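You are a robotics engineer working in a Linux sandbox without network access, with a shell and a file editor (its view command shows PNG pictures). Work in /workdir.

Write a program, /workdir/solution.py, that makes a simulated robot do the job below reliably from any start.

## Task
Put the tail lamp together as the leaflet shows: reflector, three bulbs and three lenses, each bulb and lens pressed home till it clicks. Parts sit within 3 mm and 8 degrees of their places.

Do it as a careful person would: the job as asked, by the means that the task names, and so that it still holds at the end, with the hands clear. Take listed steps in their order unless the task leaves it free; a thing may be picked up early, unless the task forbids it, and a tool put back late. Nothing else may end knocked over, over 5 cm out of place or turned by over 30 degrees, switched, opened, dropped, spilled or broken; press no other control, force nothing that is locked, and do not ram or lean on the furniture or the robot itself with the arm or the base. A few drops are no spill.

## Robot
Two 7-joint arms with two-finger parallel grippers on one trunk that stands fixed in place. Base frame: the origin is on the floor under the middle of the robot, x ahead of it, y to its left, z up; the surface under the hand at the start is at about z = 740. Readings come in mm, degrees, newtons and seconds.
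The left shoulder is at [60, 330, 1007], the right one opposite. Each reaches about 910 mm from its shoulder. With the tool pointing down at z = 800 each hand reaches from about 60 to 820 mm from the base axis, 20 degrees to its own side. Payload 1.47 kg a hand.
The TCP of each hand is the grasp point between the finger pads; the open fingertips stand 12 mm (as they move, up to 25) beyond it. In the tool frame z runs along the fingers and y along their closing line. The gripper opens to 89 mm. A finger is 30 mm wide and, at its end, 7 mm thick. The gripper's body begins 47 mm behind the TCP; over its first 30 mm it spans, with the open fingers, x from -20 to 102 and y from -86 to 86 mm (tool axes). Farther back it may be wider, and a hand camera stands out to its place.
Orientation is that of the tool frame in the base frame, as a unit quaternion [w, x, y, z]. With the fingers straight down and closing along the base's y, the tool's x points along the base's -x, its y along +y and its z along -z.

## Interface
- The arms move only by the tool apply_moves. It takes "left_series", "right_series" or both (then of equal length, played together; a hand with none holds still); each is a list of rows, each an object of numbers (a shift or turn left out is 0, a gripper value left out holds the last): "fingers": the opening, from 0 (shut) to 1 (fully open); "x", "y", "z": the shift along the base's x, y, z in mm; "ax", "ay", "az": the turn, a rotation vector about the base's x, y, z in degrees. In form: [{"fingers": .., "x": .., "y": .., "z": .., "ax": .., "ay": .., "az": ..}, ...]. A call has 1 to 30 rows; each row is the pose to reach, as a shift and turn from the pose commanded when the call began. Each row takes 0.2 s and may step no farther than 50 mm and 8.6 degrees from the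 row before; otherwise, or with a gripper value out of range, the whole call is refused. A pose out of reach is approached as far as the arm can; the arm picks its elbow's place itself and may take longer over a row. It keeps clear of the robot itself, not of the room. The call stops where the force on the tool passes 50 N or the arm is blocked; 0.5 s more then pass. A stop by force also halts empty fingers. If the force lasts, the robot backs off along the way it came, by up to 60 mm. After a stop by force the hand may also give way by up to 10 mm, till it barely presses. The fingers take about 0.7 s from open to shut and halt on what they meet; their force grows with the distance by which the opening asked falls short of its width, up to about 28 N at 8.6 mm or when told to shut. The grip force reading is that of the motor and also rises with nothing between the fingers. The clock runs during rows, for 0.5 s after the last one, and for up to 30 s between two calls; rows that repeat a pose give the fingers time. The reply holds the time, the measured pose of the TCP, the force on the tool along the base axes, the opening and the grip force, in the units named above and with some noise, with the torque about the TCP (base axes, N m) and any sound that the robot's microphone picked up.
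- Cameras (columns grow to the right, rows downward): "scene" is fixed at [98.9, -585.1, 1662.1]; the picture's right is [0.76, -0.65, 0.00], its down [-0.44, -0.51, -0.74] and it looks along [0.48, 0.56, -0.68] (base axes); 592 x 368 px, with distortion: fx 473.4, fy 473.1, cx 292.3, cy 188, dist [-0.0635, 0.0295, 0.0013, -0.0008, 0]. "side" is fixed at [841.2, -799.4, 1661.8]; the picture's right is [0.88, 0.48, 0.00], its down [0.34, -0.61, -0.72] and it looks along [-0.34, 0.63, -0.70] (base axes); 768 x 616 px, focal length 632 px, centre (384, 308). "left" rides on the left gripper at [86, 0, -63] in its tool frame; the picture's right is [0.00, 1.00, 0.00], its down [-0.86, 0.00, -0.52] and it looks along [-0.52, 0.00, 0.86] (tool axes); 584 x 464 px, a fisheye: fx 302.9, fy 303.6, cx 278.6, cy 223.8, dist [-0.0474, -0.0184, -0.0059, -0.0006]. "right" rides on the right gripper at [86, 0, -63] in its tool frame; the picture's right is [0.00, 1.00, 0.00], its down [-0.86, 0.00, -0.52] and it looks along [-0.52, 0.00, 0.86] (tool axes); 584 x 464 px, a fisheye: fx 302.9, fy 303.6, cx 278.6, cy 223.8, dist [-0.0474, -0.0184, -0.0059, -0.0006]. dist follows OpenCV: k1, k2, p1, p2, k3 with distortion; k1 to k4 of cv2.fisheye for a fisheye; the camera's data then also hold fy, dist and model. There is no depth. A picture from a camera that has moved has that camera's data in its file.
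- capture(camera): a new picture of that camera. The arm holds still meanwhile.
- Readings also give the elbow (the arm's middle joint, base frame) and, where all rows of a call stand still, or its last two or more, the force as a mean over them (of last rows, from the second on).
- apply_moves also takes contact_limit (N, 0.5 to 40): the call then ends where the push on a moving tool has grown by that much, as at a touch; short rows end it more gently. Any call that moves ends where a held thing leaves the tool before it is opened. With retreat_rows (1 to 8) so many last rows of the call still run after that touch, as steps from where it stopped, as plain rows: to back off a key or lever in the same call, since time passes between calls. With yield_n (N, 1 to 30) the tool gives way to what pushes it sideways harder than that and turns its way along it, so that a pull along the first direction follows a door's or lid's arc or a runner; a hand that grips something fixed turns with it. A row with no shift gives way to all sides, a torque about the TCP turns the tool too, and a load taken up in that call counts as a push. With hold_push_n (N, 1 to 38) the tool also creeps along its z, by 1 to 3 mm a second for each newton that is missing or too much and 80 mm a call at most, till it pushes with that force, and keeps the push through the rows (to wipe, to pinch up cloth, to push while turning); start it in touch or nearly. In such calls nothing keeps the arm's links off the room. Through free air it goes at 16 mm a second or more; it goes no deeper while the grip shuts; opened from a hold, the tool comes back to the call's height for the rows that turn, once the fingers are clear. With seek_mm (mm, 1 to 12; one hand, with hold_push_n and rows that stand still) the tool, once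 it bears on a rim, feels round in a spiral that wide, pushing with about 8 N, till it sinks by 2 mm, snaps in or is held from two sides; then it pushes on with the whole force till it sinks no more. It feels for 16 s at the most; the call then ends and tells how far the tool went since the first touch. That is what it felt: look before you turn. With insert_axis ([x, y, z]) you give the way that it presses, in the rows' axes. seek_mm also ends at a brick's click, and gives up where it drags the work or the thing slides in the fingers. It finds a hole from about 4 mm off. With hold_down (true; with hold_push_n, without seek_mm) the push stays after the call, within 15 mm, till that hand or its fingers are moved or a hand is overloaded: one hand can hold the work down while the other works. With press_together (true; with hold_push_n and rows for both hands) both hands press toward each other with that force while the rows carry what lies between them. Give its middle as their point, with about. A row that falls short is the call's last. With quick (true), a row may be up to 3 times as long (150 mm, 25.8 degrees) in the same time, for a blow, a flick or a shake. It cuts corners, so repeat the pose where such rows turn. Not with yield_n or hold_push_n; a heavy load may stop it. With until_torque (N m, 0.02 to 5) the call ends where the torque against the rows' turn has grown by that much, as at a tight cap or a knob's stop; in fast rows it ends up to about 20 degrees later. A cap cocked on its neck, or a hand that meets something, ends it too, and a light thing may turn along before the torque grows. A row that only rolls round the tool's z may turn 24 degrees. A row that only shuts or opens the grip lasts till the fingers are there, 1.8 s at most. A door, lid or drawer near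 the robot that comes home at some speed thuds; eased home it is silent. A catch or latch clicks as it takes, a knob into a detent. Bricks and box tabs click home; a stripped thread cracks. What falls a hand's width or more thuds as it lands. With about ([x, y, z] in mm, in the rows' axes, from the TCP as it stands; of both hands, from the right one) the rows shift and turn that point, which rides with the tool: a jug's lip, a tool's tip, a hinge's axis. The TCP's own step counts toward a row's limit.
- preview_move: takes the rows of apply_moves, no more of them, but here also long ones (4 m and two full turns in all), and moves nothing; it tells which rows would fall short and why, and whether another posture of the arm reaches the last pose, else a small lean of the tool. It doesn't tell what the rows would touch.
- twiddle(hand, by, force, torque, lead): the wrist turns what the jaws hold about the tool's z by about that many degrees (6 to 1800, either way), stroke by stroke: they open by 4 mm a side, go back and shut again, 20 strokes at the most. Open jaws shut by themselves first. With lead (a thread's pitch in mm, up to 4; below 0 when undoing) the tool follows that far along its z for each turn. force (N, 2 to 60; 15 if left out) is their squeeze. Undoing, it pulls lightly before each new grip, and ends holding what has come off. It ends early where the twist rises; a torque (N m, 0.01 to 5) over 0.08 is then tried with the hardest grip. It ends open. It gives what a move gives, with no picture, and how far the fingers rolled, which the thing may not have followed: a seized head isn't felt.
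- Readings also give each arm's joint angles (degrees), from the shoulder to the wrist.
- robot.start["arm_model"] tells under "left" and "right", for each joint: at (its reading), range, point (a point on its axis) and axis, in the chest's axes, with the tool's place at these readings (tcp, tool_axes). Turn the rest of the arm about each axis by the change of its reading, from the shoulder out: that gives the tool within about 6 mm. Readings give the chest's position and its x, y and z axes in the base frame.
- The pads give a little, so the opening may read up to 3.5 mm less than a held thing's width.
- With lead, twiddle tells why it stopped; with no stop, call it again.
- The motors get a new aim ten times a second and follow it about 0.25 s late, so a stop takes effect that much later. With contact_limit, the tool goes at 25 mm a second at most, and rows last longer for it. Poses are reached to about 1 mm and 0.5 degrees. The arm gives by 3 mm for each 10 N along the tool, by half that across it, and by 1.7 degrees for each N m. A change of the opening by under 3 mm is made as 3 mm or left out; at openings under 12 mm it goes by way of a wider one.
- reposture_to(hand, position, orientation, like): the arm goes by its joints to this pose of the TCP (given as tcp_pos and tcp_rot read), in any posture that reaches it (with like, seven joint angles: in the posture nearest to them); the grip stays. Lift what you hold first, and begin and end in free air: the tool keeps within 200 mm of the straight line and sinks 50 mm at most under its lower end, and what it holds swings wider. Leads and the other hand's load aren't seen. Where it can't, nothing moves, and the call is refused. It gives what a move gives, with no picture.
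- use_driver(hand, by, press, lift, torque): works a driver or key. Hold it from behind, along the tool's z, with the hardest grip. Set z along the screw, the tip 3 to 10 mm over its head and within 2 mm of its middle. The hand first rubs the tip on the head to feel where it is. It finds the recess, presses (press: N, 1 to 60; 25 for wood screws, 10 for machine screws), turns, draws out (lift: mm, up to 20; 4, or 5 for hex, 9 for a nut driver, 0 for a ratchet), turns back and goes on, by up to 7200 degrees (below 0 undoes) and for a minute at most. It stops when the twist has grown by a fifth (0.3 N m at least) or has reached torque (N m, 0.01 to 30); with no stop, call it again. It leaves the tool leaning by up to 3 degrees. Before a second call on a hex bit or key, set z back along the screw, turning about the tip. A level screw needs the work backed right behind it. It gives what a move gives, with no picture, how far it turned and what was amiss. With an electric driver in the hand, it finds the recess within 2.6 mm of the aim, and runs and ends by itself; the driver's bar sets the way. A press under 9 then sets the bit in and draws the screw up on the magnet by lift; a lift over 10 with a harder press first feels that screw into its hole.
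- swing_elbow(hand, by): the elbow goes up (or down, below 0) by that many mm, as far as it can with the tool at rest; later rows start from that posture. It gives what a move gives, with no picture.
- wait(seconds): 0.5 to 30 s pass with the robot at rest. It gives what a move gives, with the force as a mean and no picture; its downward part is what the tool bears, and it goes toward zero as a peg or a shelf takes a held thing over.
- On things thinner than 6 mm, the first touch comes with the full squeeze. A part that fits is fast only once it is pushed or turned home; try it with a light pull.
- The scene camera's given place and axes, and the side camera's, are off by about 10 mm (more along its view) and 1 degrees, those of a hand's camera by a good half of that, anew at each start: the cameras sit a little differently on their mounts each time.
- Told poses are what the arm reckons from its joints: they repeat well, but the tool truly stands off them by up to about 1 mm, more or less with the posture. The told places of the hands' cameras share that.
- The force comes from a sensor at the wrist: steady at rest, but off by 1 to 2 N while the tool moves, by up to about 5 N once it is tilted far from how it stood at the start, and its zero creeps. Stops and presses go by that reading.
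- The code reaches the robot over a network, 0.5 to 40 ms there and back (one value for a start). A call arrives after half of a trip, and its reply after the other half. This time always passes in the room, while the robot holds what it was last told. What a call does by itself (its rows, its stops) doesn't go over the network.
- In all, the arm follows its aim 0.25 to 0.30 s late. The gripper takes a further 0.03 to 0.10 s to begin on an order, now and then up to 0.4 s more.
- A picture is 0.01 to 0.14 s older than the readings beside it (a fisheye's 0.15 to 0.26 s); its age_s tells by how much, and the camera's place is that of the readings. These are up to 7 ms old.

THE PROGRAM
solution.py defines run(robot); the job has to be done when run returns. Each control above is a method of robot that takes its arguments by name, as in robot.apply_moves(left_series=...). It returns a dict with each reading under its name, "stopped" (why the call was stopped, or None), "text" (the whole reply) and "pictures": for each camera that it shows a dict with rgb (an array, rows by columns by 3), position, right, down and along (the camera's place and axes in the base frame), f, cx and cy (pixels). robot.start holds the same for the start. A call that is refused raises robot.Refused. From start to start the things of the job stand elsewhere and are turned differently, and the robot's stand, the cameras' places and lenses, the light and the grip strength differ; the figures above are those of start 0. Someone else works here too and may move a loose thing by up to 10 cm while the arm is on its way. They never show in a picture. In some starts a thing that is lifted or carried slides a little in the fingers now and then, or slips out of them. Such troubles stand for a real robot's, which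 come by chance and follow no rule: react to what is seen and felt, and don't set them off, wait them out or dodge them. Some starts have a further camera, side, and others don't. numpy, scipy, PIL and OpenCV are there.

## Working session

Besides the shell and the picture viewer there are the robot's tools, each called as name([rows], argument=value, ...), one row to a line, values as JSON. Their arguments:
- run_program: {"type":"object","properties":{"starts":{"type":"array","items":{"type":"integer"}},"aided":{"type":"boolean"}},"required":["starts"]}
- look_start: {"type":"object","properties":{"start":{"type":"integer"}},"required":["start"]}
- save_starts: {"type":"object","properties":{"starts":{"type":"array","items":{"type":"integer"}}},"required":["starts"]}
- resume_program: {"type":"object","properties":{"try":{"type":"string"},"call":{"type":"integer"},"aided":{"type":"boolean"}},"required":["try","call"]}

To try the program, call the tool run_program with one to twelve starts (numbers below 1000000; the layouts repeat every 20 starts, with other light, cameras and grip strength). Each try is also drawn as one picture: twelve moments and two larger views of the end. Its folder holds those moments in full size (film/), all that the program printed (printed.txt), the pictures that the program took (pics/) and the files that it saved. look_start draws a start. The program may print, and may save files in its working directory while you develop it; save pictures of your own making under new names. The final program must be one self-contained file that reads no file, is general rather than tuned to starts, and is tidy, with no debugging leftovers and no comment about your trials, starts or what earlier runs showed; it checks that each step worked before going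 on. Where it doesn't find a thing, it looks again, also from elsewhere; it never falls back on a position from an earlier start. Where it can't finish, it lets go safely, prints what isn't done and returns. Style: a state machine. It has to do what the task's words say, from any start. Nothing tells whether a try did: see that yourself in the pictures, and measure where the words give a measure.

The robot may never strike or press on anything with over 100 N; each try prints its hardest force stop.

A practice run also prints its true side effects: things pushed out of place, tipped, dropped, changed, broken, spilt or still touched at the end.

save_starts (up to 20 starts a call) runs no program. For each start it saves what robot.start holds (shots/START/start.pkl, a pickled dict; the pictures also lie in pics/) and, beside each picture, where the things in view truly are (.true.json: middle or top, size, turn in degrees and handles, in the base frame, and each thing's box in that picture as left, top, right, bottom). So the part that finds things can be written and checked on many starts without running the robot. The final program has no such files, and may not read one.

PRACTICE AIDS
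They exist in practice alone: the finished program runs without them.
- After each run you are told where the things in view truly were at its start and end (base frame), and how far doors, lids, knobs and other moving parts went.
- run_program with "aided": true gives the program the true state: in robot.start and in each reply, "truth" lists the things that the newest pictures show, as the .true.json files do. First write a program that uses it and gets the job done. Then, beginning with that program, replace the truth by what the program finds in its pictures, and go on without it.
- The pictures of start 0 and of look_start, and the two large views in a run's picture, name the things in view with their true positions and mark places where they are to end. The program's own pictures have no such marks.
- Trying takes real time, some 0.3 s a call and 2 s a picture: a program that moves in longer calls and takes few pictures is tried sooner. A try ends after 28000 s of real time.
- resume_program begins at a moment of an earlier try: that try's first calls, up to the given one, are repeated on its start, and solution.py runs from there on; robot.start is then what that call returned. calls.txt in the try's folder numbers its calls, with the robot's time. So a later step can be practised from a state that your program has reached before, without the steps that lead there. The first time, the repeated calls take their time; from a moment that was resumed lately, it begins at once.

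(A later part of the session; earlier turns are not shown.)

```bash
cd /workdir && cat src/d_parts.py src/f_hand.py
```

```text
# ---------------------------------------------------------------- the loose things

@dataclass(eq=False)
class Kind:
    """A sort of thing: a rectangle of these half sizes, grown by a radius that changes with height."""
    name: str
    profile: tuple          # (height, radius) from the foot up
    stain: object           # the View method in whose image it stands out
    depth: float            # by about how much
    half: tuple = (0.0, 0.0)
    grip: float = 0.0       # height of the pads' lowest corner above the foot
    entry: float = 0.0      # height of the foot where it comes to its guide on the lamp
    home: float = 0.0       # height of the foot when it is home
    push: float = 0.0       # the hardest push that it is given; none if it only rests in its place
    blade: float = 0.0      # length of a bulb's blade

    def __post_init__(self):
        self.height, self.radius = np.max(self.profile, 0)
        self.waist = [height for height, radius in self.profile if radius == self.radius]
        self.width = 2 * (self.half[1] + self.radius)
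        self.boxy = self.half[0] > 0
        self.sure = 0.4 if self.width > 45 else 0.56
        self.keyed = self.boxy or self.blade > 0
        round_it = ring(np.zeros(3), 1, 32)[0]
        core = np.sign(round_it.round(6)) * [*self.half, 0]
        self.surface = np.vstack([core + radius * round_it + height * UP for height, radius in self.profile])


REFLECTOR = Kind("reflector", ((0, 13), (8, 18.5), (16, 22)), View.brightness, 0.3, grip=5, entry=56, home=46)
STOP_BULB = Kind("stop bulb", ((9, 7.8), (12.5, 9.6), (16, 10), (28.5, 10), (31.2, 9.5), (33.5, 8.1), (35.4, 5.9), (37, 1.5)),
                 View.white, 0.4, grip=17, entry=56, home=47, push=24, blade=15)
INDICATOR_BULB = Kind("indicator bulb", ((9, 5.6), (12.3, 7.1), (16, 7.4), (25, 7.4), (27, 7), (28.7, 5.9), (30, 4.3), (31, 1.2)),
                      View.amber, 0.3, grip=12, entry=56, home=47, push=24, blade=9)
TAIL_LENS = Kind("tail lens", ((0, 4), (50, 4)), View.red, 0.45, (39, 23), grip=18, entry=44.5, home=40, push=36)
INDICATOR_LENS = Kind("indicator lens", ((0, 25), (42, 25), (48, 19), (50, 3)),
                      View.amber, 0.6, grip=18, entry=45.5, home=40, push=32)
HOLDER = Kind("bulb holder", ((0, 0), (16, 0)), View.wood, 0.2, (85, 25))
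LEAFLET_HALF_WIDTH = 210.0


@dataclass(eq=False)
class Part:
    """A thing of a kind: the middle of its underside and its axes, x along a box or a blade.

    The yaw of a bulb that lies on its side is the way that its blade points.
    """
    kind: Kind
    foot: np.ndarray
    axes: np.ndarray

    @property
    def yaw(self):
        return bearing(self.axes[:, 1]) - 90

    @property
    def lying(self):
        return self.axes[2, 2] < 0.7

    @property
    def middle(self):
        return self.foot + self.axes[:, 2] * self.kind.height / 2

    def place(self, points):
        return points @ self.axes.T + self.foot

    def surface(self):
        return self.place(np.vstack([self.kind.surface, np.zeros(3)]))

    def block(self):
        kind = self.kind
        half = (kind.height / 2 - kind.radius + 1, 0) if self.lying else kind.half
        return Block(self.middle, self.surface()[:, 2].max(), half, kind.radius, self.yaw)

    def seen_from(self, position, axes):
        return Part(self.kind, (self.foot - position) @ axes, axes.T @ self.axes)

    def carried_by(self, position, axes):
        return Part(self.kind, axes @ self.foot + position, axes @ self.axes)

    def on(self, bench):
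        """A part given in the bench's frame, in the base frame."""
        return self.carried_by(bench[:3], frame(bench[3]))

    def shifted(self, motion):
        """Moved by a shift and by a turn about its middle."""
        axes = Rotation.from_rotvec(motion[3:], degrees=True).as_matrix() @ self.axes
        return Part(self.kind, self.middle + motion[:3] - axes[:, 2] * self.kind.height / 2, axes)

    def turned(self, angle):
        return self.shifted(np.r_[0, 0, 0, angle * UP])

    def all_round(self, step):
        return [self.turned(angle) for angle in range(0, 360, step)]

    def resting_at(self, height):
        return Part(self.kind, self.foot + (height - self.surface()[:, 2].min()) * UP, self.axes)

    def table_motions(self):
        """The shifts and turns by which it can move on the table, as far as they show."""
        return np.diag([20.0, 20, 0, 0, 0, 20])[[0, 1, 5] if self.kind.boxy or self.lying else [0, 1]]


def lying_bulb(kind, point, yaw):
    """A bulb on its side, with the middle of its glass over a point of the table."""
    axes = frame(yaw, 90)
    return Part(kind, point + kind.radius * UP - axes[:, 2] * (kind.profile[0][0] + kind.height) / 2, axes)


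def regrasp(poses, part, goal):
    """The tool poses at which a part, held from these poses, has come to a goal."""
    axes = goal.axes @ part.axes.T @ tool_axes(poses)
    yaws = poses[..., 3] + wrap(bearing(axes[..., 1]) - 90 - poses[..., 3])
    result = np.stack([0 * yaws] * 3 + [yaws, np.degrees(np.arctan2(-axes[..., 2, 0], -axes[..., 2, 2]))], -1)
    foot = (part.foot - poses[..., None, :3]) @ tool_axes(poses)
    result[..., :3] = goal.foot - from_tool(result, foot)[..., 0, :]
    return result


def outline(view, part, count):
    """Points all round a part's outline in a picture, their pixels and the outward normals there."""
    surface = part.place(part.kind.surface)
    pixels = view.project(surface)
    hull = cv2.convexHull(pixels.astype(np.float32), returnPoints=False)[:, 0]
    hull = np.append(hull, hull[0])
    run = np.r_[0, np.cumsum(np.linalg.norm(np.diff(pixels[hull], axis=0), axis=1))]
    steps = (np.arange(count) + np.array([[0.3], [0.5], [0.7]])) * run[-1] / count
    before, points, after = np.stack([np.interp(steps, run, axis) for axis in surface[hull].T], -1)
    normals = unit(view.project(after) - view.project(before))[:, ::-1] * [1, -1]
    return points, view.project(points), normals


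def shown(view, points, obstacles):
    """Which of these points a picture shows."""
    return view.sees(points) & in_sight(view.eye, points + 0.5 * UP, obstacles)


def edges_round(view, part, obstacles, reach, shaded):
    """The edges near a part's outline: its points, pixels and normals, their offsets, which are in view, which are found."""
    kind = part.kind
    points, pixels, normals = outline(view, part, 64)
    if kind is REFLECTOR or shaded and kind is STOP_BULB:
        offset, slope = find_edges(view.brightness(), pixels, normals, reach, 0)
    else:
        offset, slope = find_edges(kind.stain(view), pixels, normals, reach, 1)
    nearer, change = find_edges(view.colours, pixels + offset[:, None] * normals, normals, 1.5, 0)
    seen = shown(view, points, obstacles)
    return points, pixels, normals, offset + nearer * (change > 0), seen, seen & (slope > min(0.03, kind.depth / 10))


def fit_outline(views, part, obstacles, motions, reaches=(7, 4, 2.5, 2), shaded=False):
    """Move a part by these motions (rows, scaled to what is likely) till it fits the pictures' edges.

    Returns the part and the share of its visible outline that lies on an edge.
    """
    total, share = np.zeros(len(motions)), 0.0
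    for reach in reaches:
        slopes, misses, hits = [np.zeros((0, len(motions)))], [[]], [[]]
        for view in views:
            points, pixels, normals, offset, seen, found = edges_round(view, part, obstacles, reach, shaded)
            own = (points - part.foot) @ part.axes
            moved = [dot(view.project(part.shifted(0.01 * m).place(own)) - pixels, normals) * 100 for m in motions]
            slopes.append(np.transpose(moved)[found])
            misses.append(offset[found])
            hits.append((found & (np.abs(offset) < 1.5))[seen])
        slopes, misses, hits = map(np.concatenate, (slopes, misses, hits))
        share = hits.sum() / max(len(hits), 16)
        step, scale = np.zeros(len(motions)), reach / 2
        for _ in range(6):
            weights = 0.5 / (1 + ((misses - slopes @ step) / scale) ** 2)
            step = np.linalg.solve(slopes.T * weights @ slopes + np.eye(len(step)), slopes.T * weights @ misses - total)
            scale = max(0.6 * scale, 0.5)
        total += step
        part = part.shifted(step @ motions)
    return part, share


def fit_slide(view, part):
    """A held part where a picture clearly shows that it has slid to between the pads, or else as it is.

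    A bulb is too small to show its distance, so it is taken to hang as low as before.
    """
    sight = unit(part.middle - view.eye)
    ways = np.array([[*level(bearing(sight)), 0, 0, 0], [*UP, 0, 0, 0]])[:1 if part.kind.blade else 2]
    fits = [(0.25, part)]
    for way, step in itertools.product(ways, range(-12, 13, 3)):
        seen, share = fit_outline([view], part.shifted(step * way), [], 6 * ways, (5, 3, 2, 2), True)
        slide = seen.foot - part.foot
        if np.linalg.norm(np.cross(slide, sight)) < 1.6:
            fits.append((share, part))
        elif slide[2] < 1.5:
            fits.append((share - 0.2 - 0.01 * np.linalg.norm(slide), seen))
    return max(fits, key=lambda fit: fit[0])[1]


def fullness(views, part):
    """How strongly a part's inside has the colour of its kind; about 1 if it is there."""
    values = []
    for view in views:
        _, pixels, normals = outline(view, part, 32)
        inner = pixels.mean(0) + (pixels - pixels.mean(0)) * np.array([0.3, 0.7])[:, None, None]
        image, seen = part.kind.stain(view), sample(view.open, inner, cv2.INTER_NEAREST) > 0
        if seen.any():
            around = np.percentile(sample(image, pixels + 4 * normals), 30)
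            values.append(np.percentile(sample(image, inner)[seen], 65) - around)
    return np.median(values) / part.kind.depth if values else 0.0


def is_missing(view, part, obstacles):
    """Whether a picture shows the place of a lens from close by, but not its colour."""
    points = part.place(grid([-12, 12], [-12, 12], [10, 25, 40]))
    clear = shown(view, points, obstacles) & in_sight(points, view.eye + 0 * points, obstacles)
    return np.linalg.norm(part.middle - view.eye) < 300 and clear.mean() > 0.8 and fullness([view], part) < 0.2


CELL = 2.0
PLAN_X, PLAN_Y = np.arange(-220, 320, CELL), np.arange(-440, 440, CELL)


def plan_points(bench, height):
    return from_bench(bench, np.stack(np.broadcast_arrays(PLAN_X[:, None], PLAN_Y, height), -1))


def plan_image(views, points, stain):
    """The pictures laid on a level plane and merged; those from nearer count more."""
    total, weights = np.zeros((2, *points.shape[:2]), np.float32)
    for view in views:
        pixels = view.project(points)
        weight = sample(view.open, pixels, cv2.INTER_NEAREST) * (200 / np.linalg.norm(points - view.eye, axis=-1)) ** 4
        total += weight * sample(stain(view), pixels)
        weights += weight
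    return total / (weights + 0.02)


def matches(plan, half, radius, yaws, hollow=False):
    """How much a shape, or only its rim, stands out of a plan: the best score and its yaw in each cell."""
    span = np.arange(-1, 1.001, 1 / np.ceil((np.hypot(*half) + radius + 12) / CELL))
    offsets = grid(span, span).reshape(len(span), -1, 2) * CELL * (len(span) // 2)
    scores = []
    for yaw in yaws:
        outside = Block(np.zeros(3), 1e3, half, radius, yaw).distance(np.dstack([offsets, 0 * offsets[..., 0]]))
        inner = (outside < 0.5) & (outside > (-2.5 if hollow else -1e3))
        outer = (outside > 3) & (outside < 11)
        scores.append(cv2.filter2D(plan, -1, (inner / inner.sum() - outer / outer.sum()).astype(np.float32)))
    return np.max(scores, 0), np.asarray(yaws)[np.argmax(scores, 0)]


def find_leaflet(views, bench):
    """The leaflet that leans behind the lamp, from the line where its paper meets the table."""
    points = plan_points(bench, 0.0)
    steps = [np.gradient(cv2.GaussianBlur(plan_image(views, points, stain), (0, 0), 1), axis=0) / size
             for stain, size in ((View.brightness, 0.05), (View.warmth, 0.008))]
    edge = np.clip(np.minimum(*steps), 0, 1) * (PLAN_X > 70)[:, None]
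    score, yaws = matches(edge, (1.5, LEAFLET_HALF_WIDTH), 0, np.arange(-36, 37, 1.0))
    best = np.unravel_index(score.argmax(), score.shape)
    return [Slope(points[best], bench[3] + yaws[best], LEAFLET_HALF_WIDTH + 10)] if score[best] > 0.25 else []


def best_views(views, part, obstacles, count):
    middle = part.middle[None]
    views = [view for view in views if shown(view, middle, obstacles)[0]]
    return sorted(views, key=lambda view: np.linalg.norm(view.eye - middle))[:count]


def confirm(views, part, obstacles):
    """A part fitted to the pictures, with a mark of how sure it is that it is there."""
    views = best_views(views, part, obstacles, 6)
    part, share = fit_outline(views, part, obstacles, part.table_motions())
    return part, share * (1 if part.kind is REFLECTOR else np.clip(fullness(views, part) / 0.6, 0, 1))


def likely_places(views, bench, kind, heights, half, count, obstacles):
    """Points of the free table, and yaws, where a kind's colour shows in this shape at all these heights."""
    hollow = kind is REFLECTOR
    stain = View.glint if hollow else lambda view: np.clip(kind.stain(view), 0, 1.5 * kind.depth)
    plan = np.min([plan_image(views, plan_points(bench, height), stain) for height in heights], 0)
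    points = plan_points(bench, 0.0)
    room = distance_to(obstacles[1:], points + 8 * UP)
    size = int((kind.width + 16) / CELL) | 1
    plan = cv2.morphologyEx(plan, cv2.MORPH_TOPHAT, np.ones((size, size), np.uint8)) * (room > 0)
    score, yaws = matches(plan, half, kind.radius, np.arange(0, 180, 7.5 if half[0] else 180), hollow)
    cells = peaks(score * (room > min(kind.width / 2 - 4, 7)), 9, count)
    return [(points[cell], bench[3] + yaws[cell]) for cell in map(tuple, cells)]


def find_parts(views, bench, kind, count, obstacles):
    """Up to so many things of a kind on the free table; a bulb may have fallen over."""
    guesses = [Part(kind, point, frame(yaw))
               for point, yaw in likely_places(views, bench, kind, kind.waist, kind.half, count + 3, obstacles)]
    if kind.blade:
        places = likely_places(views, bench, kind, [kind.radius], (4, 0), count + 2, obstacles)
        guesses += [lying_bulb(kind, point, yaw + turn) for point, yaw in places for turn in range(0, 360, 45)]
    found = [confirm(views, guess, obstacles) for guess in guesses]
    NOTE_FOUND(found)
    parts = []
    for part, mark in sorted(((part, mark - 0.12 * part.lying) for part, mark in found), key=lambda entry: -entry[1]):
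        taken = obstacles[1:] + [other.block() for other in parts]
        room = distance_to(taken, np.r_[part.middle[:2], bench[2] + 8])
        if mark > kind.sure and room > min(kind.width / 2 - 3, 6):
            parts.append(part)
    return parts[:count]
# ---------------------------------------------------------------- the arms

UPPER_ARM, FOREARM = 297.7, 351.2


class Trouble(Exception):
    """A step did not go as planned."""


class Hand:
    """One arm: its readings, what it can reach, and how it moves."""

    def __init__(self, robot, side):
        self.robot, self.side = robot, side
        self.sign = 1 if side == "left" else -1
        start = robot.start
        shoulder = start["arm_model"][side]["point"][0]
        self.shoulder = np.array(start["chest position"]) + shoulder @ np.array(start["chest axes"])
        self.mount = np.zeros(6)
        self.bench = self.load = None
        self.bounds, self.mishaps = [], []
        self.parked = False
        self.clicks = 0
        self.picture = start["pictures"][side]
        twist = 180 + self.sign * start[side + "_joint angles"][6]
        self.pose = np.array([0, 0, 0, twist + bearing(start[side + "_tcp_pos"] - self.shoulder), 0])
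        self.read(start)
        self.wish, self.aim, self.aim_axes = self.pose, self.pose, self.axes

    def read(self, reply):
        value = lambda name: np.array(reply[f"{self.side}_{name}"], float)
        self.position, self.force, self.opening = value("tcp_pos"), value("force"), float(value("width"))
        self.joints = value("joint angles")
        self.axes = Rotation.from_quat(np.roll(value("tcp_rot"), -1)).as_matrix()
        yaw = self.pose[3] + wrap(bearing(self.axes[:, 1]) - 90 - self.pose[3])
        self.pose = np.array([*self.position, yaw, np.degrees(np.arctan2(-self.axes[2, 0], -self.axes[2, 2]))])
        self.stopped = reply.get("stopped")
        self.clicks += "snap" in str(reply.get("heard"))

    def view(self):
        """A picture, taken once the arm has come to rest."""
        self.read(self.robot.wait(seconds=0.5))
        self.picture = self.robot.capture(camera=self.side)["pictures"][self.side]
        return View(self.picture, self.position, self.axes, self.opening, self.mount, self.bench)

    def posture(self, poses):
        """With the elbow straight up: the wrist's distance, its forward bend, the tool's twist, the joints."""
        tool = tool_axes(poses)
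        along = tool[..., 2]
        forearm = flange = poses[..., :3] - 247 * along - self.shoulder
        outward = 0
        for _ in range(7):
            outward = unit(0.5 * outward + unit(forearm - along * dot(forearm, along)[..., None]))
            wrist = flange - 76 * outward
            stretch = np.linalg.norm(wrist, axis=-1)
            slope, heading = np.degrees(np.arcsin(wrist[..., 2] / stretch)), bearing(wrist)
            rise = slope - triangle_angle(stretch, FOREARM, UPPER_ARM) - 12.75
            forearm_axes = frame(heading, rise)
            forearm = forearm_axes[..., 0]
        lean = 79.85 - slope - triangle_angle(stretch, UPPER_ARM, FOREARM)
        ahead, aside, above = (dot(along, forearm_axes[..., k]) for k in range(3))
        twist = np.degrees(np.arctan2(-dot(outward, tool[..., 1]), -dot(outward, tool[..., 0])))
        twist = poses[..., 3] - heading + wrap(twist - poses[..., 3] + heading)
        joints = np.stack([-self.sign * heading, lean, 0 * lean, 90 - rise - lean,
                           -self.sign * np.degrees(np.arctan2(aside, -above)), np.degrees(np.arccos(ahead)),
                           self.sign * (twist - 180)], -1)
        return stretch, np.degrees(np.arcsin(-above)), twist, joints

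    def forward(self, joints):
        """The tool's positions and axes at these rows of joint angles."""
        model = self.robot.start["arm_model"][self.side]
        positions, axes = np.array(model["tcp"]), np.array(model["tool_axes"]).T
        for k in range(6, -1, -1):
            turn = Rotation.from_rotvec(np.outer(joints[:, k] - model["at"][k], model["axis"][k]), degrees=True)
            positions, axes = turn.apply(positions - model["point"][k]) + model["point"][k], turn.as_matrix() @ axes
        return positions - model["point"][0] + self.shoulder, axes

    def ease(self, poses):
        """How far these poses are from the arm's limits, in mm or half degrees; below 0 is beyond them."""
        stretch, bend, twist, _ = self.posture(poses)
        return np.minimum.reduce([638 - stretch, stretch - 240, 2 * (bend - 12), 2 * (166 - np.abs(twist - 180))])

    def dislike(self, poses):
        """How much these poses are like ones at which something has gone wrong."""
        cost = np.zeros(len(poses))
        for pose in self.mishaps:
            cost += 8 * np.exp(-((poses - pose) ** 2 @ [1 / 40 ** 2, 1 / 40 ** 2, 0, 1 / 25 ** 2, 1 / 12 ** 2]))
        return cost

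    def resting_place(self, bench):
        """Where the hand waits: drawn back and to its own side."""
        away = bearing(bench[:3] - self.shoulder) + (22 if self.sign > 0 else -45)
        twist = 35 if self.posture(self.pose)[2] < 180 else 325
        return np.r_[(self.shoulder + 340 * level(away))[:2], bench[2] + 210, away + twist, 0]

    def unwound(self, poses):
        """The same poses, with the yaws counted so that the last joint stays in its range."""
        poses = poses.copy()
        poses[..., 3] -= 360 * np.floor(self.posture(poses)[2] / 360)
        return poses

    def raised(self, pose, lift):
        """The way straight up from a pose; it bends toward the shoulder where the arm is too short."""
        poses = np.vstack([pose, line(pose, pose + [0, 0, lift, 0, 0], 20.0)])
        for _ in range(4):
            excess = np.maximum(self.posture(poses)[0] - 638, 0)
            poses[1:, :3] -= excess[1:, None] * level(bearing(pose[:3] - self.shoulder))
        return poses

    def shape(self):
        points = hand_shape(self.opening)
        return points if self.load is None else np.vstack([points, self.load.surface()])

    def hold(self, part):
        self.load = part.seen_from(self.position, self.axes)

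    def held(self):
        return self.load.carried_by(self.position, self.axes)

    def pose_for(self, goal):
        """The pose that brings the held part to a goal."""
        return regrasp(self.aim, self.load.carried_by(self.aim[:3], tool_axes(self.aim)), goal)

    def take_in(self, reply, aim, may_touch=False):
        """Note the reply to a move and the pose from which the next rows will count."""
        self.parked = False
        self.pose = aim
        self.read(reply)
        self.aim = self.pose if self.stopped else aim
        self.aim_axes = self.axes if self.stopped and may_touch else tool_axes(self.aim)
        if self.load is not None and self.opening < 0.6 * self.load.kind.width:
            name, self.load = self.load.kind.name, None
            raise Trouble(f"the {name} slipped out of the fingers")
        if self.stopped and not may_touch:
            raise Trouble(f"the {self.side} hand was stopped on its way")

    def follow(self, path, **options):
        """Go through these poses, one a row, and come to rest at the last."""
        path, self.wish = np.vstack([line(self.aim, path[0], 45.0), path[1:], path[-1]]), path[-1]
        for piece in np.array_split(path, -(-len(path) // 30)):
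            turns = Rotation.from_matrix(tool_axes(piece) @ self.aim_axes.T).as_rotvec(degrees=True)
            rows = [dict(zip(("x", "y", "z", "ax", "ay", "az"), row))
                    for row in np.c_[piece[:, :3] - self.aim[:3], turns].tolist()]
            self.take_in(self.robot.apply_moves(**{self.side + "_series": rows}, **options), piece[-1], bool(options))
            if self.stopped:
                return

    def move(self, goal, step=15.0):
        """A straight move through free air, made up once for the play in the joints."""
        self.follow(line(self.aim, goal, step))
        miss = goal[:3] - self.position
        if np.linalg.norm(miss) > 8:
            raise Trouble(f"the {self.side} hand doesn't get there")
        if np.linalg.norm(miss[:2]) > 1:
            self.nudge(0.7 * miss)

    def sink(self, depth, limit, step):
        """Go straight down, slowly, till the hand touches something; returns whether it did."""
        self.follow(line(self.aim, self.aim - [0, 0, depth, 0, 0], step), contact_limit=limit)
        return bool(self.stopped)

    def nudge(self, shift, twist=0.0):
        """A small step of the aim, also in touch; the twist is about the upright through the held part."""
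        arm = self.position - self.held().foot if twist else np.zeros(3)
        self.follow(np.tile(self.aim + [*(shift + frame(twist) @ arm - arm), twist, 0], (2, 1)))

    def rise(self, lift):
        self.follow(self.raised(self.pose, lift)[1:])

    def relax(self):
        """Stop pushing: aim at where the hand is."""
        self.follow(line(self.aim, self.pose, 8.0))

    def swing_to(self, goal):
        """Go by the joints to a pose in free air, with the elbow straight up; in stages where the arm won't at once."""
        self.wish = goal
        poses, joints = np.linspace(self.pose, goal, 4), np.linspace(self.joints, self.posture(goal)[3], 4)
        positions, axes = self.forward(joints)
        poses[:3, :3], axes[3] = positions[:3], tool_axes(goal)

        def go_to(stage):
            orientation = np.roll(Rotation.from_matrix(axes[stage]).as_quat(), 1)
            self.take_in(self.robot.reposture_to(hand=self.side, position=poses[stage, :3].tolist(),
                                                 orientation=orientation.tolist(), like=joints[stage].tolist()), poses[stage])

        try:
            go_to(3)
        except self.robot.Refused:
            for stage in (1, 2, 3):
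                go_to(stage)

    def travel(self, goal, obstacles):
        """Up, across and down to a pose, no higher than the obstacles ask for."""
        shape, routes, self.wish = self.shape(), [], goal
        obstacles = obstacles + [Block(goal, TABLE_Z + 35, (3000, 3000))]
        for height in min(self.pose[2], goal[2]) + np.arange(0, 300, 20):
            up, down = (self.raised(pose, max(0, height - pose[2])) for pose in (self.pose, goal))
            first = self.joints + self.posture(up[-1])[3] - self.posture(self.pose)[3]
            positions, axes = self.forward(np.linspace(first, self.posture(down[-1])[3], 25))
            clearance = distance_to(obstacles, shape @ np.swapaxes(axes, 1, 2) + positions[:, None]).min()
            routes.append((min(clearance, 25), up, down[::-1]))
            if clearance > 25:
                break
        clearance, up, down = max(routes, key=lambda route: route[0])
        if clearance < 5:
            raise Trouble(f"the {self.side} hand has no free way")
        if up[-1, 2] > up[0, 2] + 1:
            self.follow(up[1:])
        self.swing_to(down[0])
        if down[0, 2] > goal[2] + 1:
            self.follow(down[1:])

    def open_to(self, width):
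        rows = [{"fingers": float(np.clip(width / FULL_OPENING, 0, 1))}]
        self.read(self.robot.apply_moves(**{self.side + "_series": rows}))

    def viewpoints(self, target, spots, obstacles, elevations, distances, margin):
        """The poses, clear of the obstacles, from which the camera sees these spots round a target.

        Each comes with its bearing, elevation, distance and the tool's yaw off that bearing.
        """
        sights = grid(np.arange(0, 360, 12), elevations, distances, (-24, 0, 24), np.arange(-40, 41, 10))
        eyes = target - sights[:, 2:3] * frame(sights[:, 0], -sights[:, 1])[..., 0]
        poses = np.c_[eyes, sights[:, 0] + sights[:, 3], sights[:, 4]]
        poses[:, :3] -= tool_axes(poses) @ CAMERA_AT
        poses = self.unwound(poses)
        own = View(self.picture, np.zeros(3), np.eye(3), FULL_OPENING, self.mount)
        good = (self.ease(poses) > 4) & own.sees((spots - poses[:, None, :3]) @ tool_axes(poses)).all(1)
        good[good] = in_sight(eyes[good, None], spots, obstacles).all(1)
        good[good] = distance_to(obstacles + self.bounds, from_tool(poses[good], hand_shape(FULL_OPENING))).min(1) > margin
        return poses[good], sights[good, :4]


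def line(start, goal, step):
    """The poses after start up to goal, at most this many mm and 7 degrees apart."""
    change = goal - start
    count = int(np.ceil(max(np.linalg.norm(change[:3]) / step, np.linalg.norm(change[3:]) / 7, 1)))
    return start + np.arange(1, count + 1)[:, None] / count * change
```

```bash
cd /workdir && cat dev/build.sh; echo ------; cat dev/overlay.py; echo ------; cat dev/drop.py; echo ------; cat dev/drop.txt; echo ------; cat dev/t28.py; echo ------; cat dev/lib.py; echo -----; cat dev/state.py; echo -----; cat dev/hook.py; ls dev
```

```text
#!/bin/bash
# build.sh [overlay files...]   (with none: the clean final file)
cd /workdir
python3 - "$@" <<'P'
import glob,sys
parts=[open(f).read().strip('\n') for f in sorted(glob.glob('src/*.py'))]
s='\n\n\n'.join(parts)+'\n'
if not sys.argv[1:]: s=''.join(l for l in s.splitlines(True) if not l.lstrip().startswith('NOTE'))
for f in sys.argv[1:]: s+=open(f).read()
compile(s,'solution.py','exec')
open('solution.py','w').write(s); print(len(s.split('\n')),'lines')
P
------


# ======== development overlay ========
import pickle, sys, time
np.set_printoptions(suppress=True, linewidth=200, precision=2)
RECORD = []
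_view = Hand.view
def _rec_view(self):
    v = _view(self)
    f = sys._getframe(1); names = []
    while f and len(names) < 4: names.append(f.f_code.co_name); f = f.f_back
    RECORD.append(dict(side=self.side, picture={k: x for k, x in self.picture.items() if k != 'rgb'}, png=cv2.imencode('.png', v.rgb)[1],
                       position=v.position, axes=v.axes, opening=v.opening, mount=self.mount, tag='/'.join(names), pose=self.pose.copy(),
                       truth=self.robot.truth, load=None if self.load is None else (self.load.kind.name, self.load.foot.copy(), self.load.axes.copy())))
    v.number = len(RECORD) - 1
    return v
Hand.view = _rec_view
class Proxy:
    def __init__(s, r): s.r = r; s.start = r.start; s.Refused = r.Refused; s.truth = r.start.get('truth'); s.n = s.n0 = 0; s.t0 = time.time(); s.log = open('log.txt', 'w')
    def __getattr__(s, name):
        def call(**kw):
            if s.n - s.n0 > 1500 or time.time() - s.t0 > 3000: raise SystemError('development cap')
            rep = getattr(s.r, name)(**kw); s.n += 1
            if name == 'capture':
                s.truth = rep.get('truth'); print(s.n, 'capture', len(RECORD), file=s.log); return rep
            side = s.side = kw.get('hand') or ('left' if 'left_series' in kw else 'right' if 'right_series' in kw else getattr(s, '__dict__').get('side', 'left'))
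            f = sys._getframe(1); names = []
            while f and len(names) < 5: names.append(f.f_code.co_name); f = f.f_back
            extra = [l for l in rep['text'].split('\n') if not l.startswith(('left', 'right', 'chest', 'clock')) and 'changed by as much' not in l]
            g = lambda k: np.array(rep[side + '_' + k])
            print(s.n, rep['clock'], '/'.join(n for n in names if n not in ('send', 'run', 'follow', '_rec_view', '<module>', 'advance', '_adv')), side[0], g('tcp_pos'), 'F', g('force'), 'M', g('moment'), 'w', g('width'), 'j', g('joint angles').round().astype(int), extra or '', file=s.log, flush=True)
            return rep
        return call
def NOTE(*a):
    print('   #', *[np.round(x, 2) if isinstance(x, (float, np.ndarray)) else x for x in a], file=PROXY.log, flush=True)
def TRUE_YAW(part):
    T = [t for v in RECORD for t in v['truth'] or [] if 'bulb' in t['name'] and np.linalg.norm(part.foot[:2] - t['centre'][:2]) < 6]
    return wrap(part.yaw - T[-1]['yaw'], 180) if T else None
def NOTE_FOUND(found): pass
import io, os
G = globals()
class P(pickle.Pickler):
    def persistent_id(s, o):
        if isinstance(o, Proxy): return 'PROXY'
        if isinstance(o, np.ndarray) and o.ndim == 3 and o.dtype == np.uint8: return 'BLANK'
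        if isinstance(o, (type, Kind)):
            for k, v in G.items():
                if v is o: return k
class U(pickle.Unpickler):
    def persistent_load(s, k): return G[k]
BLANK = np.zeros((464, 584, 3), np.uint8)
STATES = {}
_advance = Assembly.advance
def _adv(self, state):
    if self.fixtures is not None:
        b = io.BytesIO(); P(b).dump(self); STATES.setdefault(PROXY.n, (state.__name__, b.getvalue()))
    print('>>', state.__name__, PROXY.n, file=PROXY.log)
    setbacks = self.setbacks
    return _advance(self, state)
Assembly.advance = _adv
def run(robot):
    global PROXY
    PROXY = p = Proxy(robot); t = time.time(); job = None
    try:
        if robot.start['clock'] > 0:
            name, call = open('/workdir/dev/resume.txt').read().split()[:2]
            old = pickle.load(open(f'/workdir/runs/{name}/record.pkl', 'rb')); state, data = old['states'][int(call)]
            p.start = {**old['start'], **robot.start, 'arm_model': old['start']['arm_model']}; p.n = int(call); p.n0 = p.n
            job = U(io.BytesIO(data)).load(); state = getattr(job, state)
            state = G.get('ON_RESUME', lambda job, state: state)(job, state)
            while state is not None: state = job.advance(state)
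        else:
            job = Assembly(p); job.run()
    finally:
        pickle.dump(dict(views=RECORD, benches={h.side: h.bench for h in job.hands}, states=STATES,
                         start={k: v for k, v in p.start.items() if k != 'pictures'}), open('record.pkl', 'wb'))
        print('calls', p.n, 'views', len(RECORD), 'real', round(time.time() - t))
------

# ======== practice: let go of parts on purpose to try the recovery ========
def to_bench(bench, points): return (points - bench[:3]) @ frame(bench[3])
CONF = eval(open('/workdir/dev/drop.txt').read())
RNG = np.random.default_rng(CONF['seed'])
_carry = Assembly.carry
def carry(self):
    global RNG
    hand, t = self.hand, self.transfer
    done = self.__dict__.setdefault('dropped', [])
    if not done: RNG = np.random.default_rng([CONF['seed'], int(abs(t.part.foot[0] * 10))])
    key = (t.part.kind.name, len(self.steps))
    if t.part.kind.name in CONF['kinds'] and key not in done and t.step:
        done.append(key)
        for _ in range(200):
            shift = RNG.uniform(20, 100) * level(RNG.uniform(0, 360))
            spot = t.part.foot + shift
            goal = t.pick + np.r_[shift + RNG.uniform(*CONF['height']) * UP, 0, RNG.choice([-1, 1]) * CONF['tilt']]
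            b = to_bench(self.bench, spot)
            if (distance_to(self.obstacles()[1:], spot + 8 * UP) > t.part.kind.radius + np.hypot(*t.part.kind.half) + CONF['room'] and -130 < b[0] < 110 and abs(b[1]) < 320 and hand.ease(goal[None])[0] > 5
                    and distance_to(self.obstacles(), from_tool(goal, hand_shape(t.opening + 5))).min() > 5):
                hand.travel(hand.raised(goal, 40)[-1], self.obstacles()); hand.move(goal)
                load, hand.load = hand.load, None
                hand.open_to(t.opening + 5); hand.rise(60); hand.open_to(0); hand.load = load
                NOTE('DROPPED', t.part.kind.name, spot)
                break
    return _carry(self)
Assembly.carry = carry
STEPS = tuple(s for s in STEPS if s[0].name in CONF['steps'])
if len(STEPS) < 7:
    _init = Assembly.__init__
    ALL = ((REFLECTOR, 0), (STOP_BULB, 0), (INDICATOR_BULB, 100), (INDICATOR_BULB, -100), (TAIL_LENS, 0), (INDICATOR_LENS, 100), (INDICATOR_LENS, -100))
    WANTED, STEPS = STEPS, ALL
    _choose = Assembly.choose
    def choose(self):
        self.steps.sort(key=lambda s: s not in WANTED)
        return _choose(self) if self.steps and self.steps[0] in WANTED else self.finish
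    Assembly.choose = choose
------
dict(seed=3, kinds=['reflector','tail lens','indicator lens'], steps=['reflector','tail lens','indicator lens'], height=(50,110), tilt=4, room=15)
------
from lib import *
# plans for the layouts, and for bulbs that lie about
def show(t): return 'NONE' if not t else '%s %s %s>%s %s open %.0f merit %.0f%s'%(t.part.kind.name,t.hand.side[0],t.pick[3:].round(),t.place[3:].round(),to_bench(j.bench,t.goal.middle)[:2].round(),t.opening,t.merit,' HOME' if t.step else ' lying' if t.goal.lying else '')
rng=np.random.default_rng(int(sys.argv[1]))
for run in sys.argv[2:]:
    j,V=offline_job(run); base=list(j.parts)
    for trial in range(4):
        j.parts=list(base); old=[p for p in j.parts if p.kind.blade][rng.integers(3)]; j.parts.remove(old)
        a=rng.uniform(0,360); yaw=a+rng.choice([90,-90])+rng.normal()*25; f=old.foot.copy()
        for d in np.arange(0,rng.uniform(40,130),1):
            b=lying_bulb(old.kind,old.foot+d*level(a),yaw)
            if d>25 and (distance_to(j.obstacles()[1:],b.surface()).min()<1 or to_bench(j.bench,b.middle)[0]<-170): break
        gapd=distance_to(j.obstacles()[1:],b.surface()).min()
        if gapd<-1: continue
        j.parts.append(b); j.step=next(s for s in STEPS if s[0] is b.kind); j.part=b
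        o='%s %s yaw %.0f gap %.0f: '%(run[4:],to_bench(j.bench,b.middle)[:2].round(),wrap(b.yaw-j.bench[3]),gapd); t0=time.time()
        for leg in range(5):
            t=j.way_on(j.part) or j.way_to_make_room(); o+='\n      '+show(t)+' %.0fs'%(time.time()-t0); t0=time.time()
            if not t or t.step: break
            j.parts.remove(t.part); j.parts.append(t.goal)
            if t.part is j.part: j.part=t.goal
        print(o,flush=True)
------
import glob,pickle,json,sys,time
for f in sorted(glob.glob('/workdir/src/*.py')): exec(compile(open(f).read(),f,'exec'))
FOUND=[]
def NOTE(*a): print('  #',*a)
def NOTE_FOUND(f): FOUND.append(f)
def start_view(d,h):
    q=d[h+'_tcp_rot']
    return View(d['pictures'][h],np.array(d[h+'_tcp_pos']),Rotation.from_quat([*q[1:],q[0]]).as_matrix(),d[h+'_width'],np.zeros(6))
def sheet(out,ims,cols,names=None):
    ims=[np.ascontiguousarray(np.clip(i if i.ndim==3 else np.dstack([i]*3),0,255).astype(np.uint8)[:,:,::-1]) for i in ims]
    if names:
        for i,n in zip(ims,names): cv2.putText(i,str(n),(3,14),0,0.5,(0,255,255),1)
    H=max(i.shape[0] for i in ims);W=max(i.shape[1] for i in ims)
    ims=[cv2.copyMakeBorder(i,0,H-i.shape[0],0,W-i.shape[1],0) for i in ims]
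    while len(ims)%cols: ims.append(ims[0]*0)
    cv2.imwrite(out,np.vstack([np.hstack(ims[i:i+cols]) for i in range(0,len(ims),cols)]))
def load(run):
    r=pickle.load(open(glob.glob(f'/workdir/runs/{run}*/record.pkl')[0] if '*' in run else f'/workdir/runs/{run}/record.pkl','rb')); V=[]
    for i,d in enumerate(r['views']):
        v=View(dict(d['picture'],rgb=cv2.imdecode(d['png'],1)),d['position'],d['axes'],d['opening'],d['mount'],r['benches'][d['side']])
        v.side,v.tag,v.truth,v.pose,v.number,v.load,v.picture=d['side'],d['tag'],d['truth'],d['pose'],i,d['load'],d['picture']; V.append(v)
    return V,r['benches']
def true_bench(s):
    s%=20
    if s in(3,13): return np.array([523.2,452.5,740,45])
    return np.array([690,{4:0,7:0,15:0,9:100}.get(s,50),740,0.])
np.set_printoptions(suppress=True,precision=2,linewidth=200)
SURVEYS=[r[14:] for r in sorted(glob.glob('/workdir/runs/011_*'))]+['012_start0','012_start1','012_start2','010_start0','010_start8','010_start13','009_start4']
def survey(run):
    V,B=load(run); s=int(run.split('start')[1]); T={}
    for v in V[:20]:
        for t in v.truth or []: T[(t['name'],tuple(t['centre']))]=t
    V=V[:next((i for i,v in enumerate(V) if 'approach' in v.tag),len(V))]; V=[v for v in V if 'calibrate' in v.tag or 'survey' in v.tag]
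    for v in V: v.open=v.unhidden()
    return V,B['left'],list(T.values()),s
NAMES={REFLECTOR:'reflector bowl',STOP_BULB:'stop lamp bulb',TAIL_LENS:'tail lamp lens',INDICATOR_BULB:'indicator bulb',INDICATOR_LENS:'indicator lens',HOLDER:'bulb holder'}
KINDS={n:k for k,n in NAMES.items()}
def true_part(t): k=KINDS[t['name']]; return Part(k,np.array([*t['centre'][:2],740.]),frame(t['yaw']))
def crop(v,p,size=240,edges=True,img=None,pad=1.35):
    pts,px,n=outline(v,p,64); c=(px.min(0)+px.max(0))/2; r=max((px.max(0)-px.min(0)).max()/2*pad,14); k=size/(2*r)
    M=np.array([[k,0,size/2-k*c[0]],[0,k,size/2-k*c[1]]]); im=cv2.warpAffine(v.rgb if img is None else np.dstack([np.clip(img,0,255).astype(np.uint8)]*3),M,(size,size),flags=cv2.INTER_CUBIC)
    off,sl=find_edges(p.kind.stain(v),px,n,4,p.kind is not REFLECTOR)
    for q,e,s in zip(px,px+off[:,None]*n,sl):
        cv2.circle(im,tuple((M@[*q,1]).round().astype(int).tolist()),1,(0,255,0),-1)
        if edges and s>p.kind.depth/10: cv2.circle(im,tuple((M@[*e,1]).round().astype(int).tolist()),1,(0,120,255),-1)
    return im
OUT='/workdir/pics/v1.png'
def inspections(runs):
    """(run, kind, true part, views) for each inspection."""
    R=[]
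    for run in runs:
        V,B=load(run); group=[]
        for i,v in enumerate(V):
            if 'inspect' in v.tag: group.append(v); continue
            if group:
                T=[t for w in V[i-len(group):i+1] for t in w.truth or [] if t['name'] in('stop lamp bulb','indicator bulb') and t['centre'][2]<770]
                if T and 'approach' in v.tag:
                    t=min(T,key=lambda t:np.linalg.norm(v.position[:2]-t['centre'][:2])); p=true_part(t); p.foot[2]=group[0].bench[2]
                    R.append((run,p.kind,p,group))
                group=[]
    return R
class Rb: pass
def offline_job(run, upto=None):
    """An Assembly that knows what the run's first survey showed."""
    V,B=load(run); s=int(run.split('start')[1])%20
    r=Rb(); r.start=pickle.load(open(f'/workdir/shots/{s}/start.pkl','rb')); j=Assembly(r)
    for h in j.hands:
        h.bench=B[h.side]; m=[v for v in V if v.side==h.side]
        if m: h.mount=m[0].mount
    j.workers=[h for h in j.hands if h.bench is not None]; j.bench=j.workers[0].bench
    for h,o in zip(j.hands,j.hands[::-1]): h.bounds=work_bounds(j.bench)+[Block(o.resting_place(j.bench),2000,radius=60)]
    S=survey(run)[0]; j.fixtures=find_leaflet(S,j.bench)
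    L=pickle.load(open('/workdir/dev/layouts.pkl','rb'))[s]
    j.parts=[true_part(t) for t in L if t['name'] in KINDS and t['name']!='bulb holder']+[Part(HOLDER,from_bench(true_bench(s),np.array([[-105,-170,0.]]))[0],frame(j.bench[3]+90))]
    return j,V
def to_bench(bench, points): return (points - bench[:3]) @ frame(bench[3])
-----
from lib import *
import io, lib
G=vars(lib)
class U(pickle.Unpickler):
    def persistent_load(s,k): return G[k]
def job_at(run,call):
    r=pickle.load(open(f'/workdir/runs/{run}/record.pkl','rb')); rb=Rb(); rb.start=r['start']
    G['PROXY']=rb; G['BLANK']=np.zeros((464,584,3),np.uint8)
    return U(io.BytesIO(r['states'][call][1])).load()
-----

def ON_RESUME(job, state):
    hand = job.hand
    job.touch_down((0, 0), 9)
    print('touch', job.gap(), hand.held().foot - job.transfer.goal.foot)
    r = job.robot.apply_moves(left_series=[{}] * 3, hold_push_n=6, seek_mm=3, insert_axis=[0, 0, -1])
    hand.read(r); print(r['text'][:900]); print('after', job.gap(), hand.held().foot - job.transfer.goal.foot, hand.pose)
    hand.view()
    return None
base.py
brief.sh
build.sh
cam.py
dev_list.py
dev_mont.py
drop.py
drop.txt
edge.py
ex1.py
fk.py
hook.py
last.sh
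layouts.pkl
layouts.py
lib.py
overlay.py
probe.py
resume.txt
show.py
stand.py
stand.txt
state.py
swivel.py
t1.py
t10.py
t11.py
t12.py
t13.py
t14.py
t15.py
t16.py
t17.py
t18.py
t19.py
t2.py
t20.py
t21.py
t22.py
t23.py
t24.py
t25.py
t26.py
t27.py
t28.py
t29.py
t3.py
t30.py
t31.py
t32.py
t33.py
t34.py
t35.py
t36.py
t37.py
t38.py
t39.py
t4.py
t40.py
t41.py
t5.py
t6.py
t7.py
t8.py
t9.py
tip.py
tip.txt
touchstats.py
verdict.py
yawstats.py
```

```bash
cd /workdir && cat src/b_view.py; ls runs | awk -F_ '{print $1}' | uniq -c | tr '\n' ' '; df -h . | tail -1; nproc
```

```text
# ---------------------------------------------------------------- pictures

TABLE_SPOTS = grid(np.arange(-170, 130, 7), np.arange(-320, 400, 7), [0])


class View:
    """A hand camera's picture with the tool pose that it was taken from.

    The mount (shift and turn of the camera in its own axes) is the hand's and is shared, so
    that every picture gains from a better calibration.
    """

    def __init__(self, picture, position, axes, opening, mount, bench=None):
        self.position, self.axes, self.opening, self.mount, self.bench = position, axes, opening, mount, bench
        self.focal = np.array([picture["f"], picture.get("fy", picture["f"])])
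        self.centre = np.array([picture["cx"], picture["cy"]])
        self.bend = np.append(np.asarray(picture["dist"], float)[3::-1], 1.0)
        self.rgb = picture["rgb"]
        self.open = self.unhidden()

    @property
    def eye(self):
        return self.position + self.axes @ (CAMERA_AT + CAMERA_AXES @ self.mount[:3])

    @property
    def camera_axes(self):
        return self.axes @ CAMERA_AXES @ Rotation.from_rotvec(self.mount[3:], degrees=True).as_matrix()

    def project(self, points):
        local = (points - self.eye) @ self.camera_axes
        off_axis = np.hypot(local[..., 0], local[..., 1]) + 1e-9
        angle = np.minimum(np.arctan2(off_axis, local[..., 2]), 1.4)
        scale = angle * np.polyval(self.bend, angle ** 2) / off_axis
        return local[..., :2] * scale[..., None] * self.focal + self.centre

    def rays(self, pixels):
        plane = (pixels - self.centre) / self.focal
        angle = bent = np.linalg.norm(plane, axis=-1, keepdims=True)
        for _ in range(8):
            angle = bent / np.polyval(self.bend, angle ** 2)
        return np.concatenate([unit(plane) * np.sin(angle), np.cos(angle)], -1) @ self.camera_axes.T

    def unhidden(self):
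        """The pixels inside the lens circle that the hand itself doesn't cover."""
        rows, columns = np.indices(self.rgb.shape[:2])
        radius = np.hypot(columns - self.centre[0], rows - self.centre[1])
        mask = (radius < 0.965 * self.focal[0]).astype(np.uint8)
        palm = np.vstack([PALM, PALM * [1, 1.6, 1] - [0, 0, 30]])
        for shape in (palm, *finger_shape(self.opening, 1), *finger_shape(self.opening, -1)):
            corners = self.project(shape @ self.axes.T + self.position).round().astype(np.int32)
            cv2.fillConvexPoly(mask, cv2.convexHull(corners), 0)
        margin = 7 if self.mount.any() else 25
        return cv2.erode(mask, np.ones((margin, margin), np.uint8), borderValue=0)

    def sees(self, points):
        return sample(self.open, self.project(points), cv2.INTER_NEAREST) > 0

    @cached_property
    def colours(self):
        """Red, green and blue as multiples of the table's grey."""
        rgb = self.rgb.astype(np.float32)
        pale = rgb[self.open > 0]
        if self.bench is not None:
            table = from_bench(self.bench, TABLE_SPOTS)
            table = sample(rgb, self.project(table))[self.sees(table)]
            table = table[table.max(1) < 1.8 * table.min(1)]
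            pale = table if len(table) > 100 else pale
        return rgb / np.maximum(np.median(pale, 0), 10)

    def contrast(self, first, second):
        a, b = self.colours[..., first], self.colours[..., second]
        return (a - b) / (a + b + 0.25)

    def brightness(self):
        return np.log(self.colours.mean(2) + 0.12)

    def warmth(self):
        """Red against blue: 0 for grey, 0.12 for paper, 0.2 for wood, more for amber and red."""
        return self.contrast(0, 2)

    def amber(self):
        return np.minimum(self.warmth(), 1.4 * self.contrast(1, 2))

    def red(self):
        return self.contrast(0, 1) - 0.5 * np.abs(self.contrast(1, 2))

    def white(self):
        return self.brightness() - 3 * np.abs(self.warmth())

    def wood(self):
        return 0.2 - np.minimum(np.abs(self.warmth() - 0.2), 0.25)

    def glint(self):
        """Thin bright lines, such as a polished rim."""
        brightness = self.brightness()
        return np.clip(brightness - cv2.GaussianBlur(brightness, (0, 0), 2.5), 0, 0.12)


def sample(image, pixels, how=cv2.INTER_LINEAR):
    flat = pixels.reshape(-1, 2).astype(np.float32)
    padded = np.pad(flat, ((0, -len(flat) % 256), (0, 0))).reshape(-1, 256, 2)
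    values = cv2.remap(image, padded, None, how)
    return values.reshape(-1, *image.shape[2:])[:len(flat)].reshape(pixels.shape[:-1] + image.shape[2:])


def peaks(score, window, count):
    """Row and column of the highest local maxima."""
    score = score.astype(np.float32)
    found = np.argwhere((score >= cv2.dilate(score, np.ones((window, window), np.uint8))) & (score > 0))
    return found[np.argsort(-score[tuple(found.T)])[:count]]


def find_edges(image, pixels, normals, reach, sign):
    """The steepest step along each normal: its offset in pixels and its slope.

    The sign is 1 where the image must fall along the normal, -1 where it must rise, 0 for any change.
    """
    offsets = np.arange(-reach - 2, reach + 2.01, 0.25)
    line = pixels[:, None] + offsets[:, None] * normals[:, None]
    aside = 0.7 * normals[:, None, ::-1] * [1, -1]
    profile = sum(sample(image, line + k * aside, cv2.INTER_CUBIC) for k in (-1, 0, 1)) / 3
    slope = 4 * gaussian_filter1d(profile, 2.5, axis=1, order=1)
    slope = (-sign * slope if sign else np.linalg.norm(np.atleast_3d(slope), axis=2))[:, 7:-7]
    offsets = offsets[8:-8]
    before, here, after = slope[:, :-2], slope[:, 1:-1], slope[:, 2:]
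    crest = here * (here >= before) * (here >= after)
    best = np.arange(len(pixels)), np.argmax(crest * (1 - 0.35 * (offsets / reach) ** 2), 1)
    shift = (before[best] - after[best]) / (2 * (before[best] - 2 * here[best] + after[best]) - 1e-9)
    return offsets[best[1]] + 0.25 * np.clip(shift, -1, 1), crest[best]


      1 002       1 003       1 004       1 005       1 006       1 007       2 008       2 009      10 010       8 011       4 012      12 013       1 014       1 015       1 016       1 017       4 018      12 019       4 020       1 021       8 022       8 023       1 024       8 025       8 026      12 027      12 028       2 029       1 030       1 031      12 032       6 033      12 034 /dev/vda        252G   12G   71G  14% /
2
```

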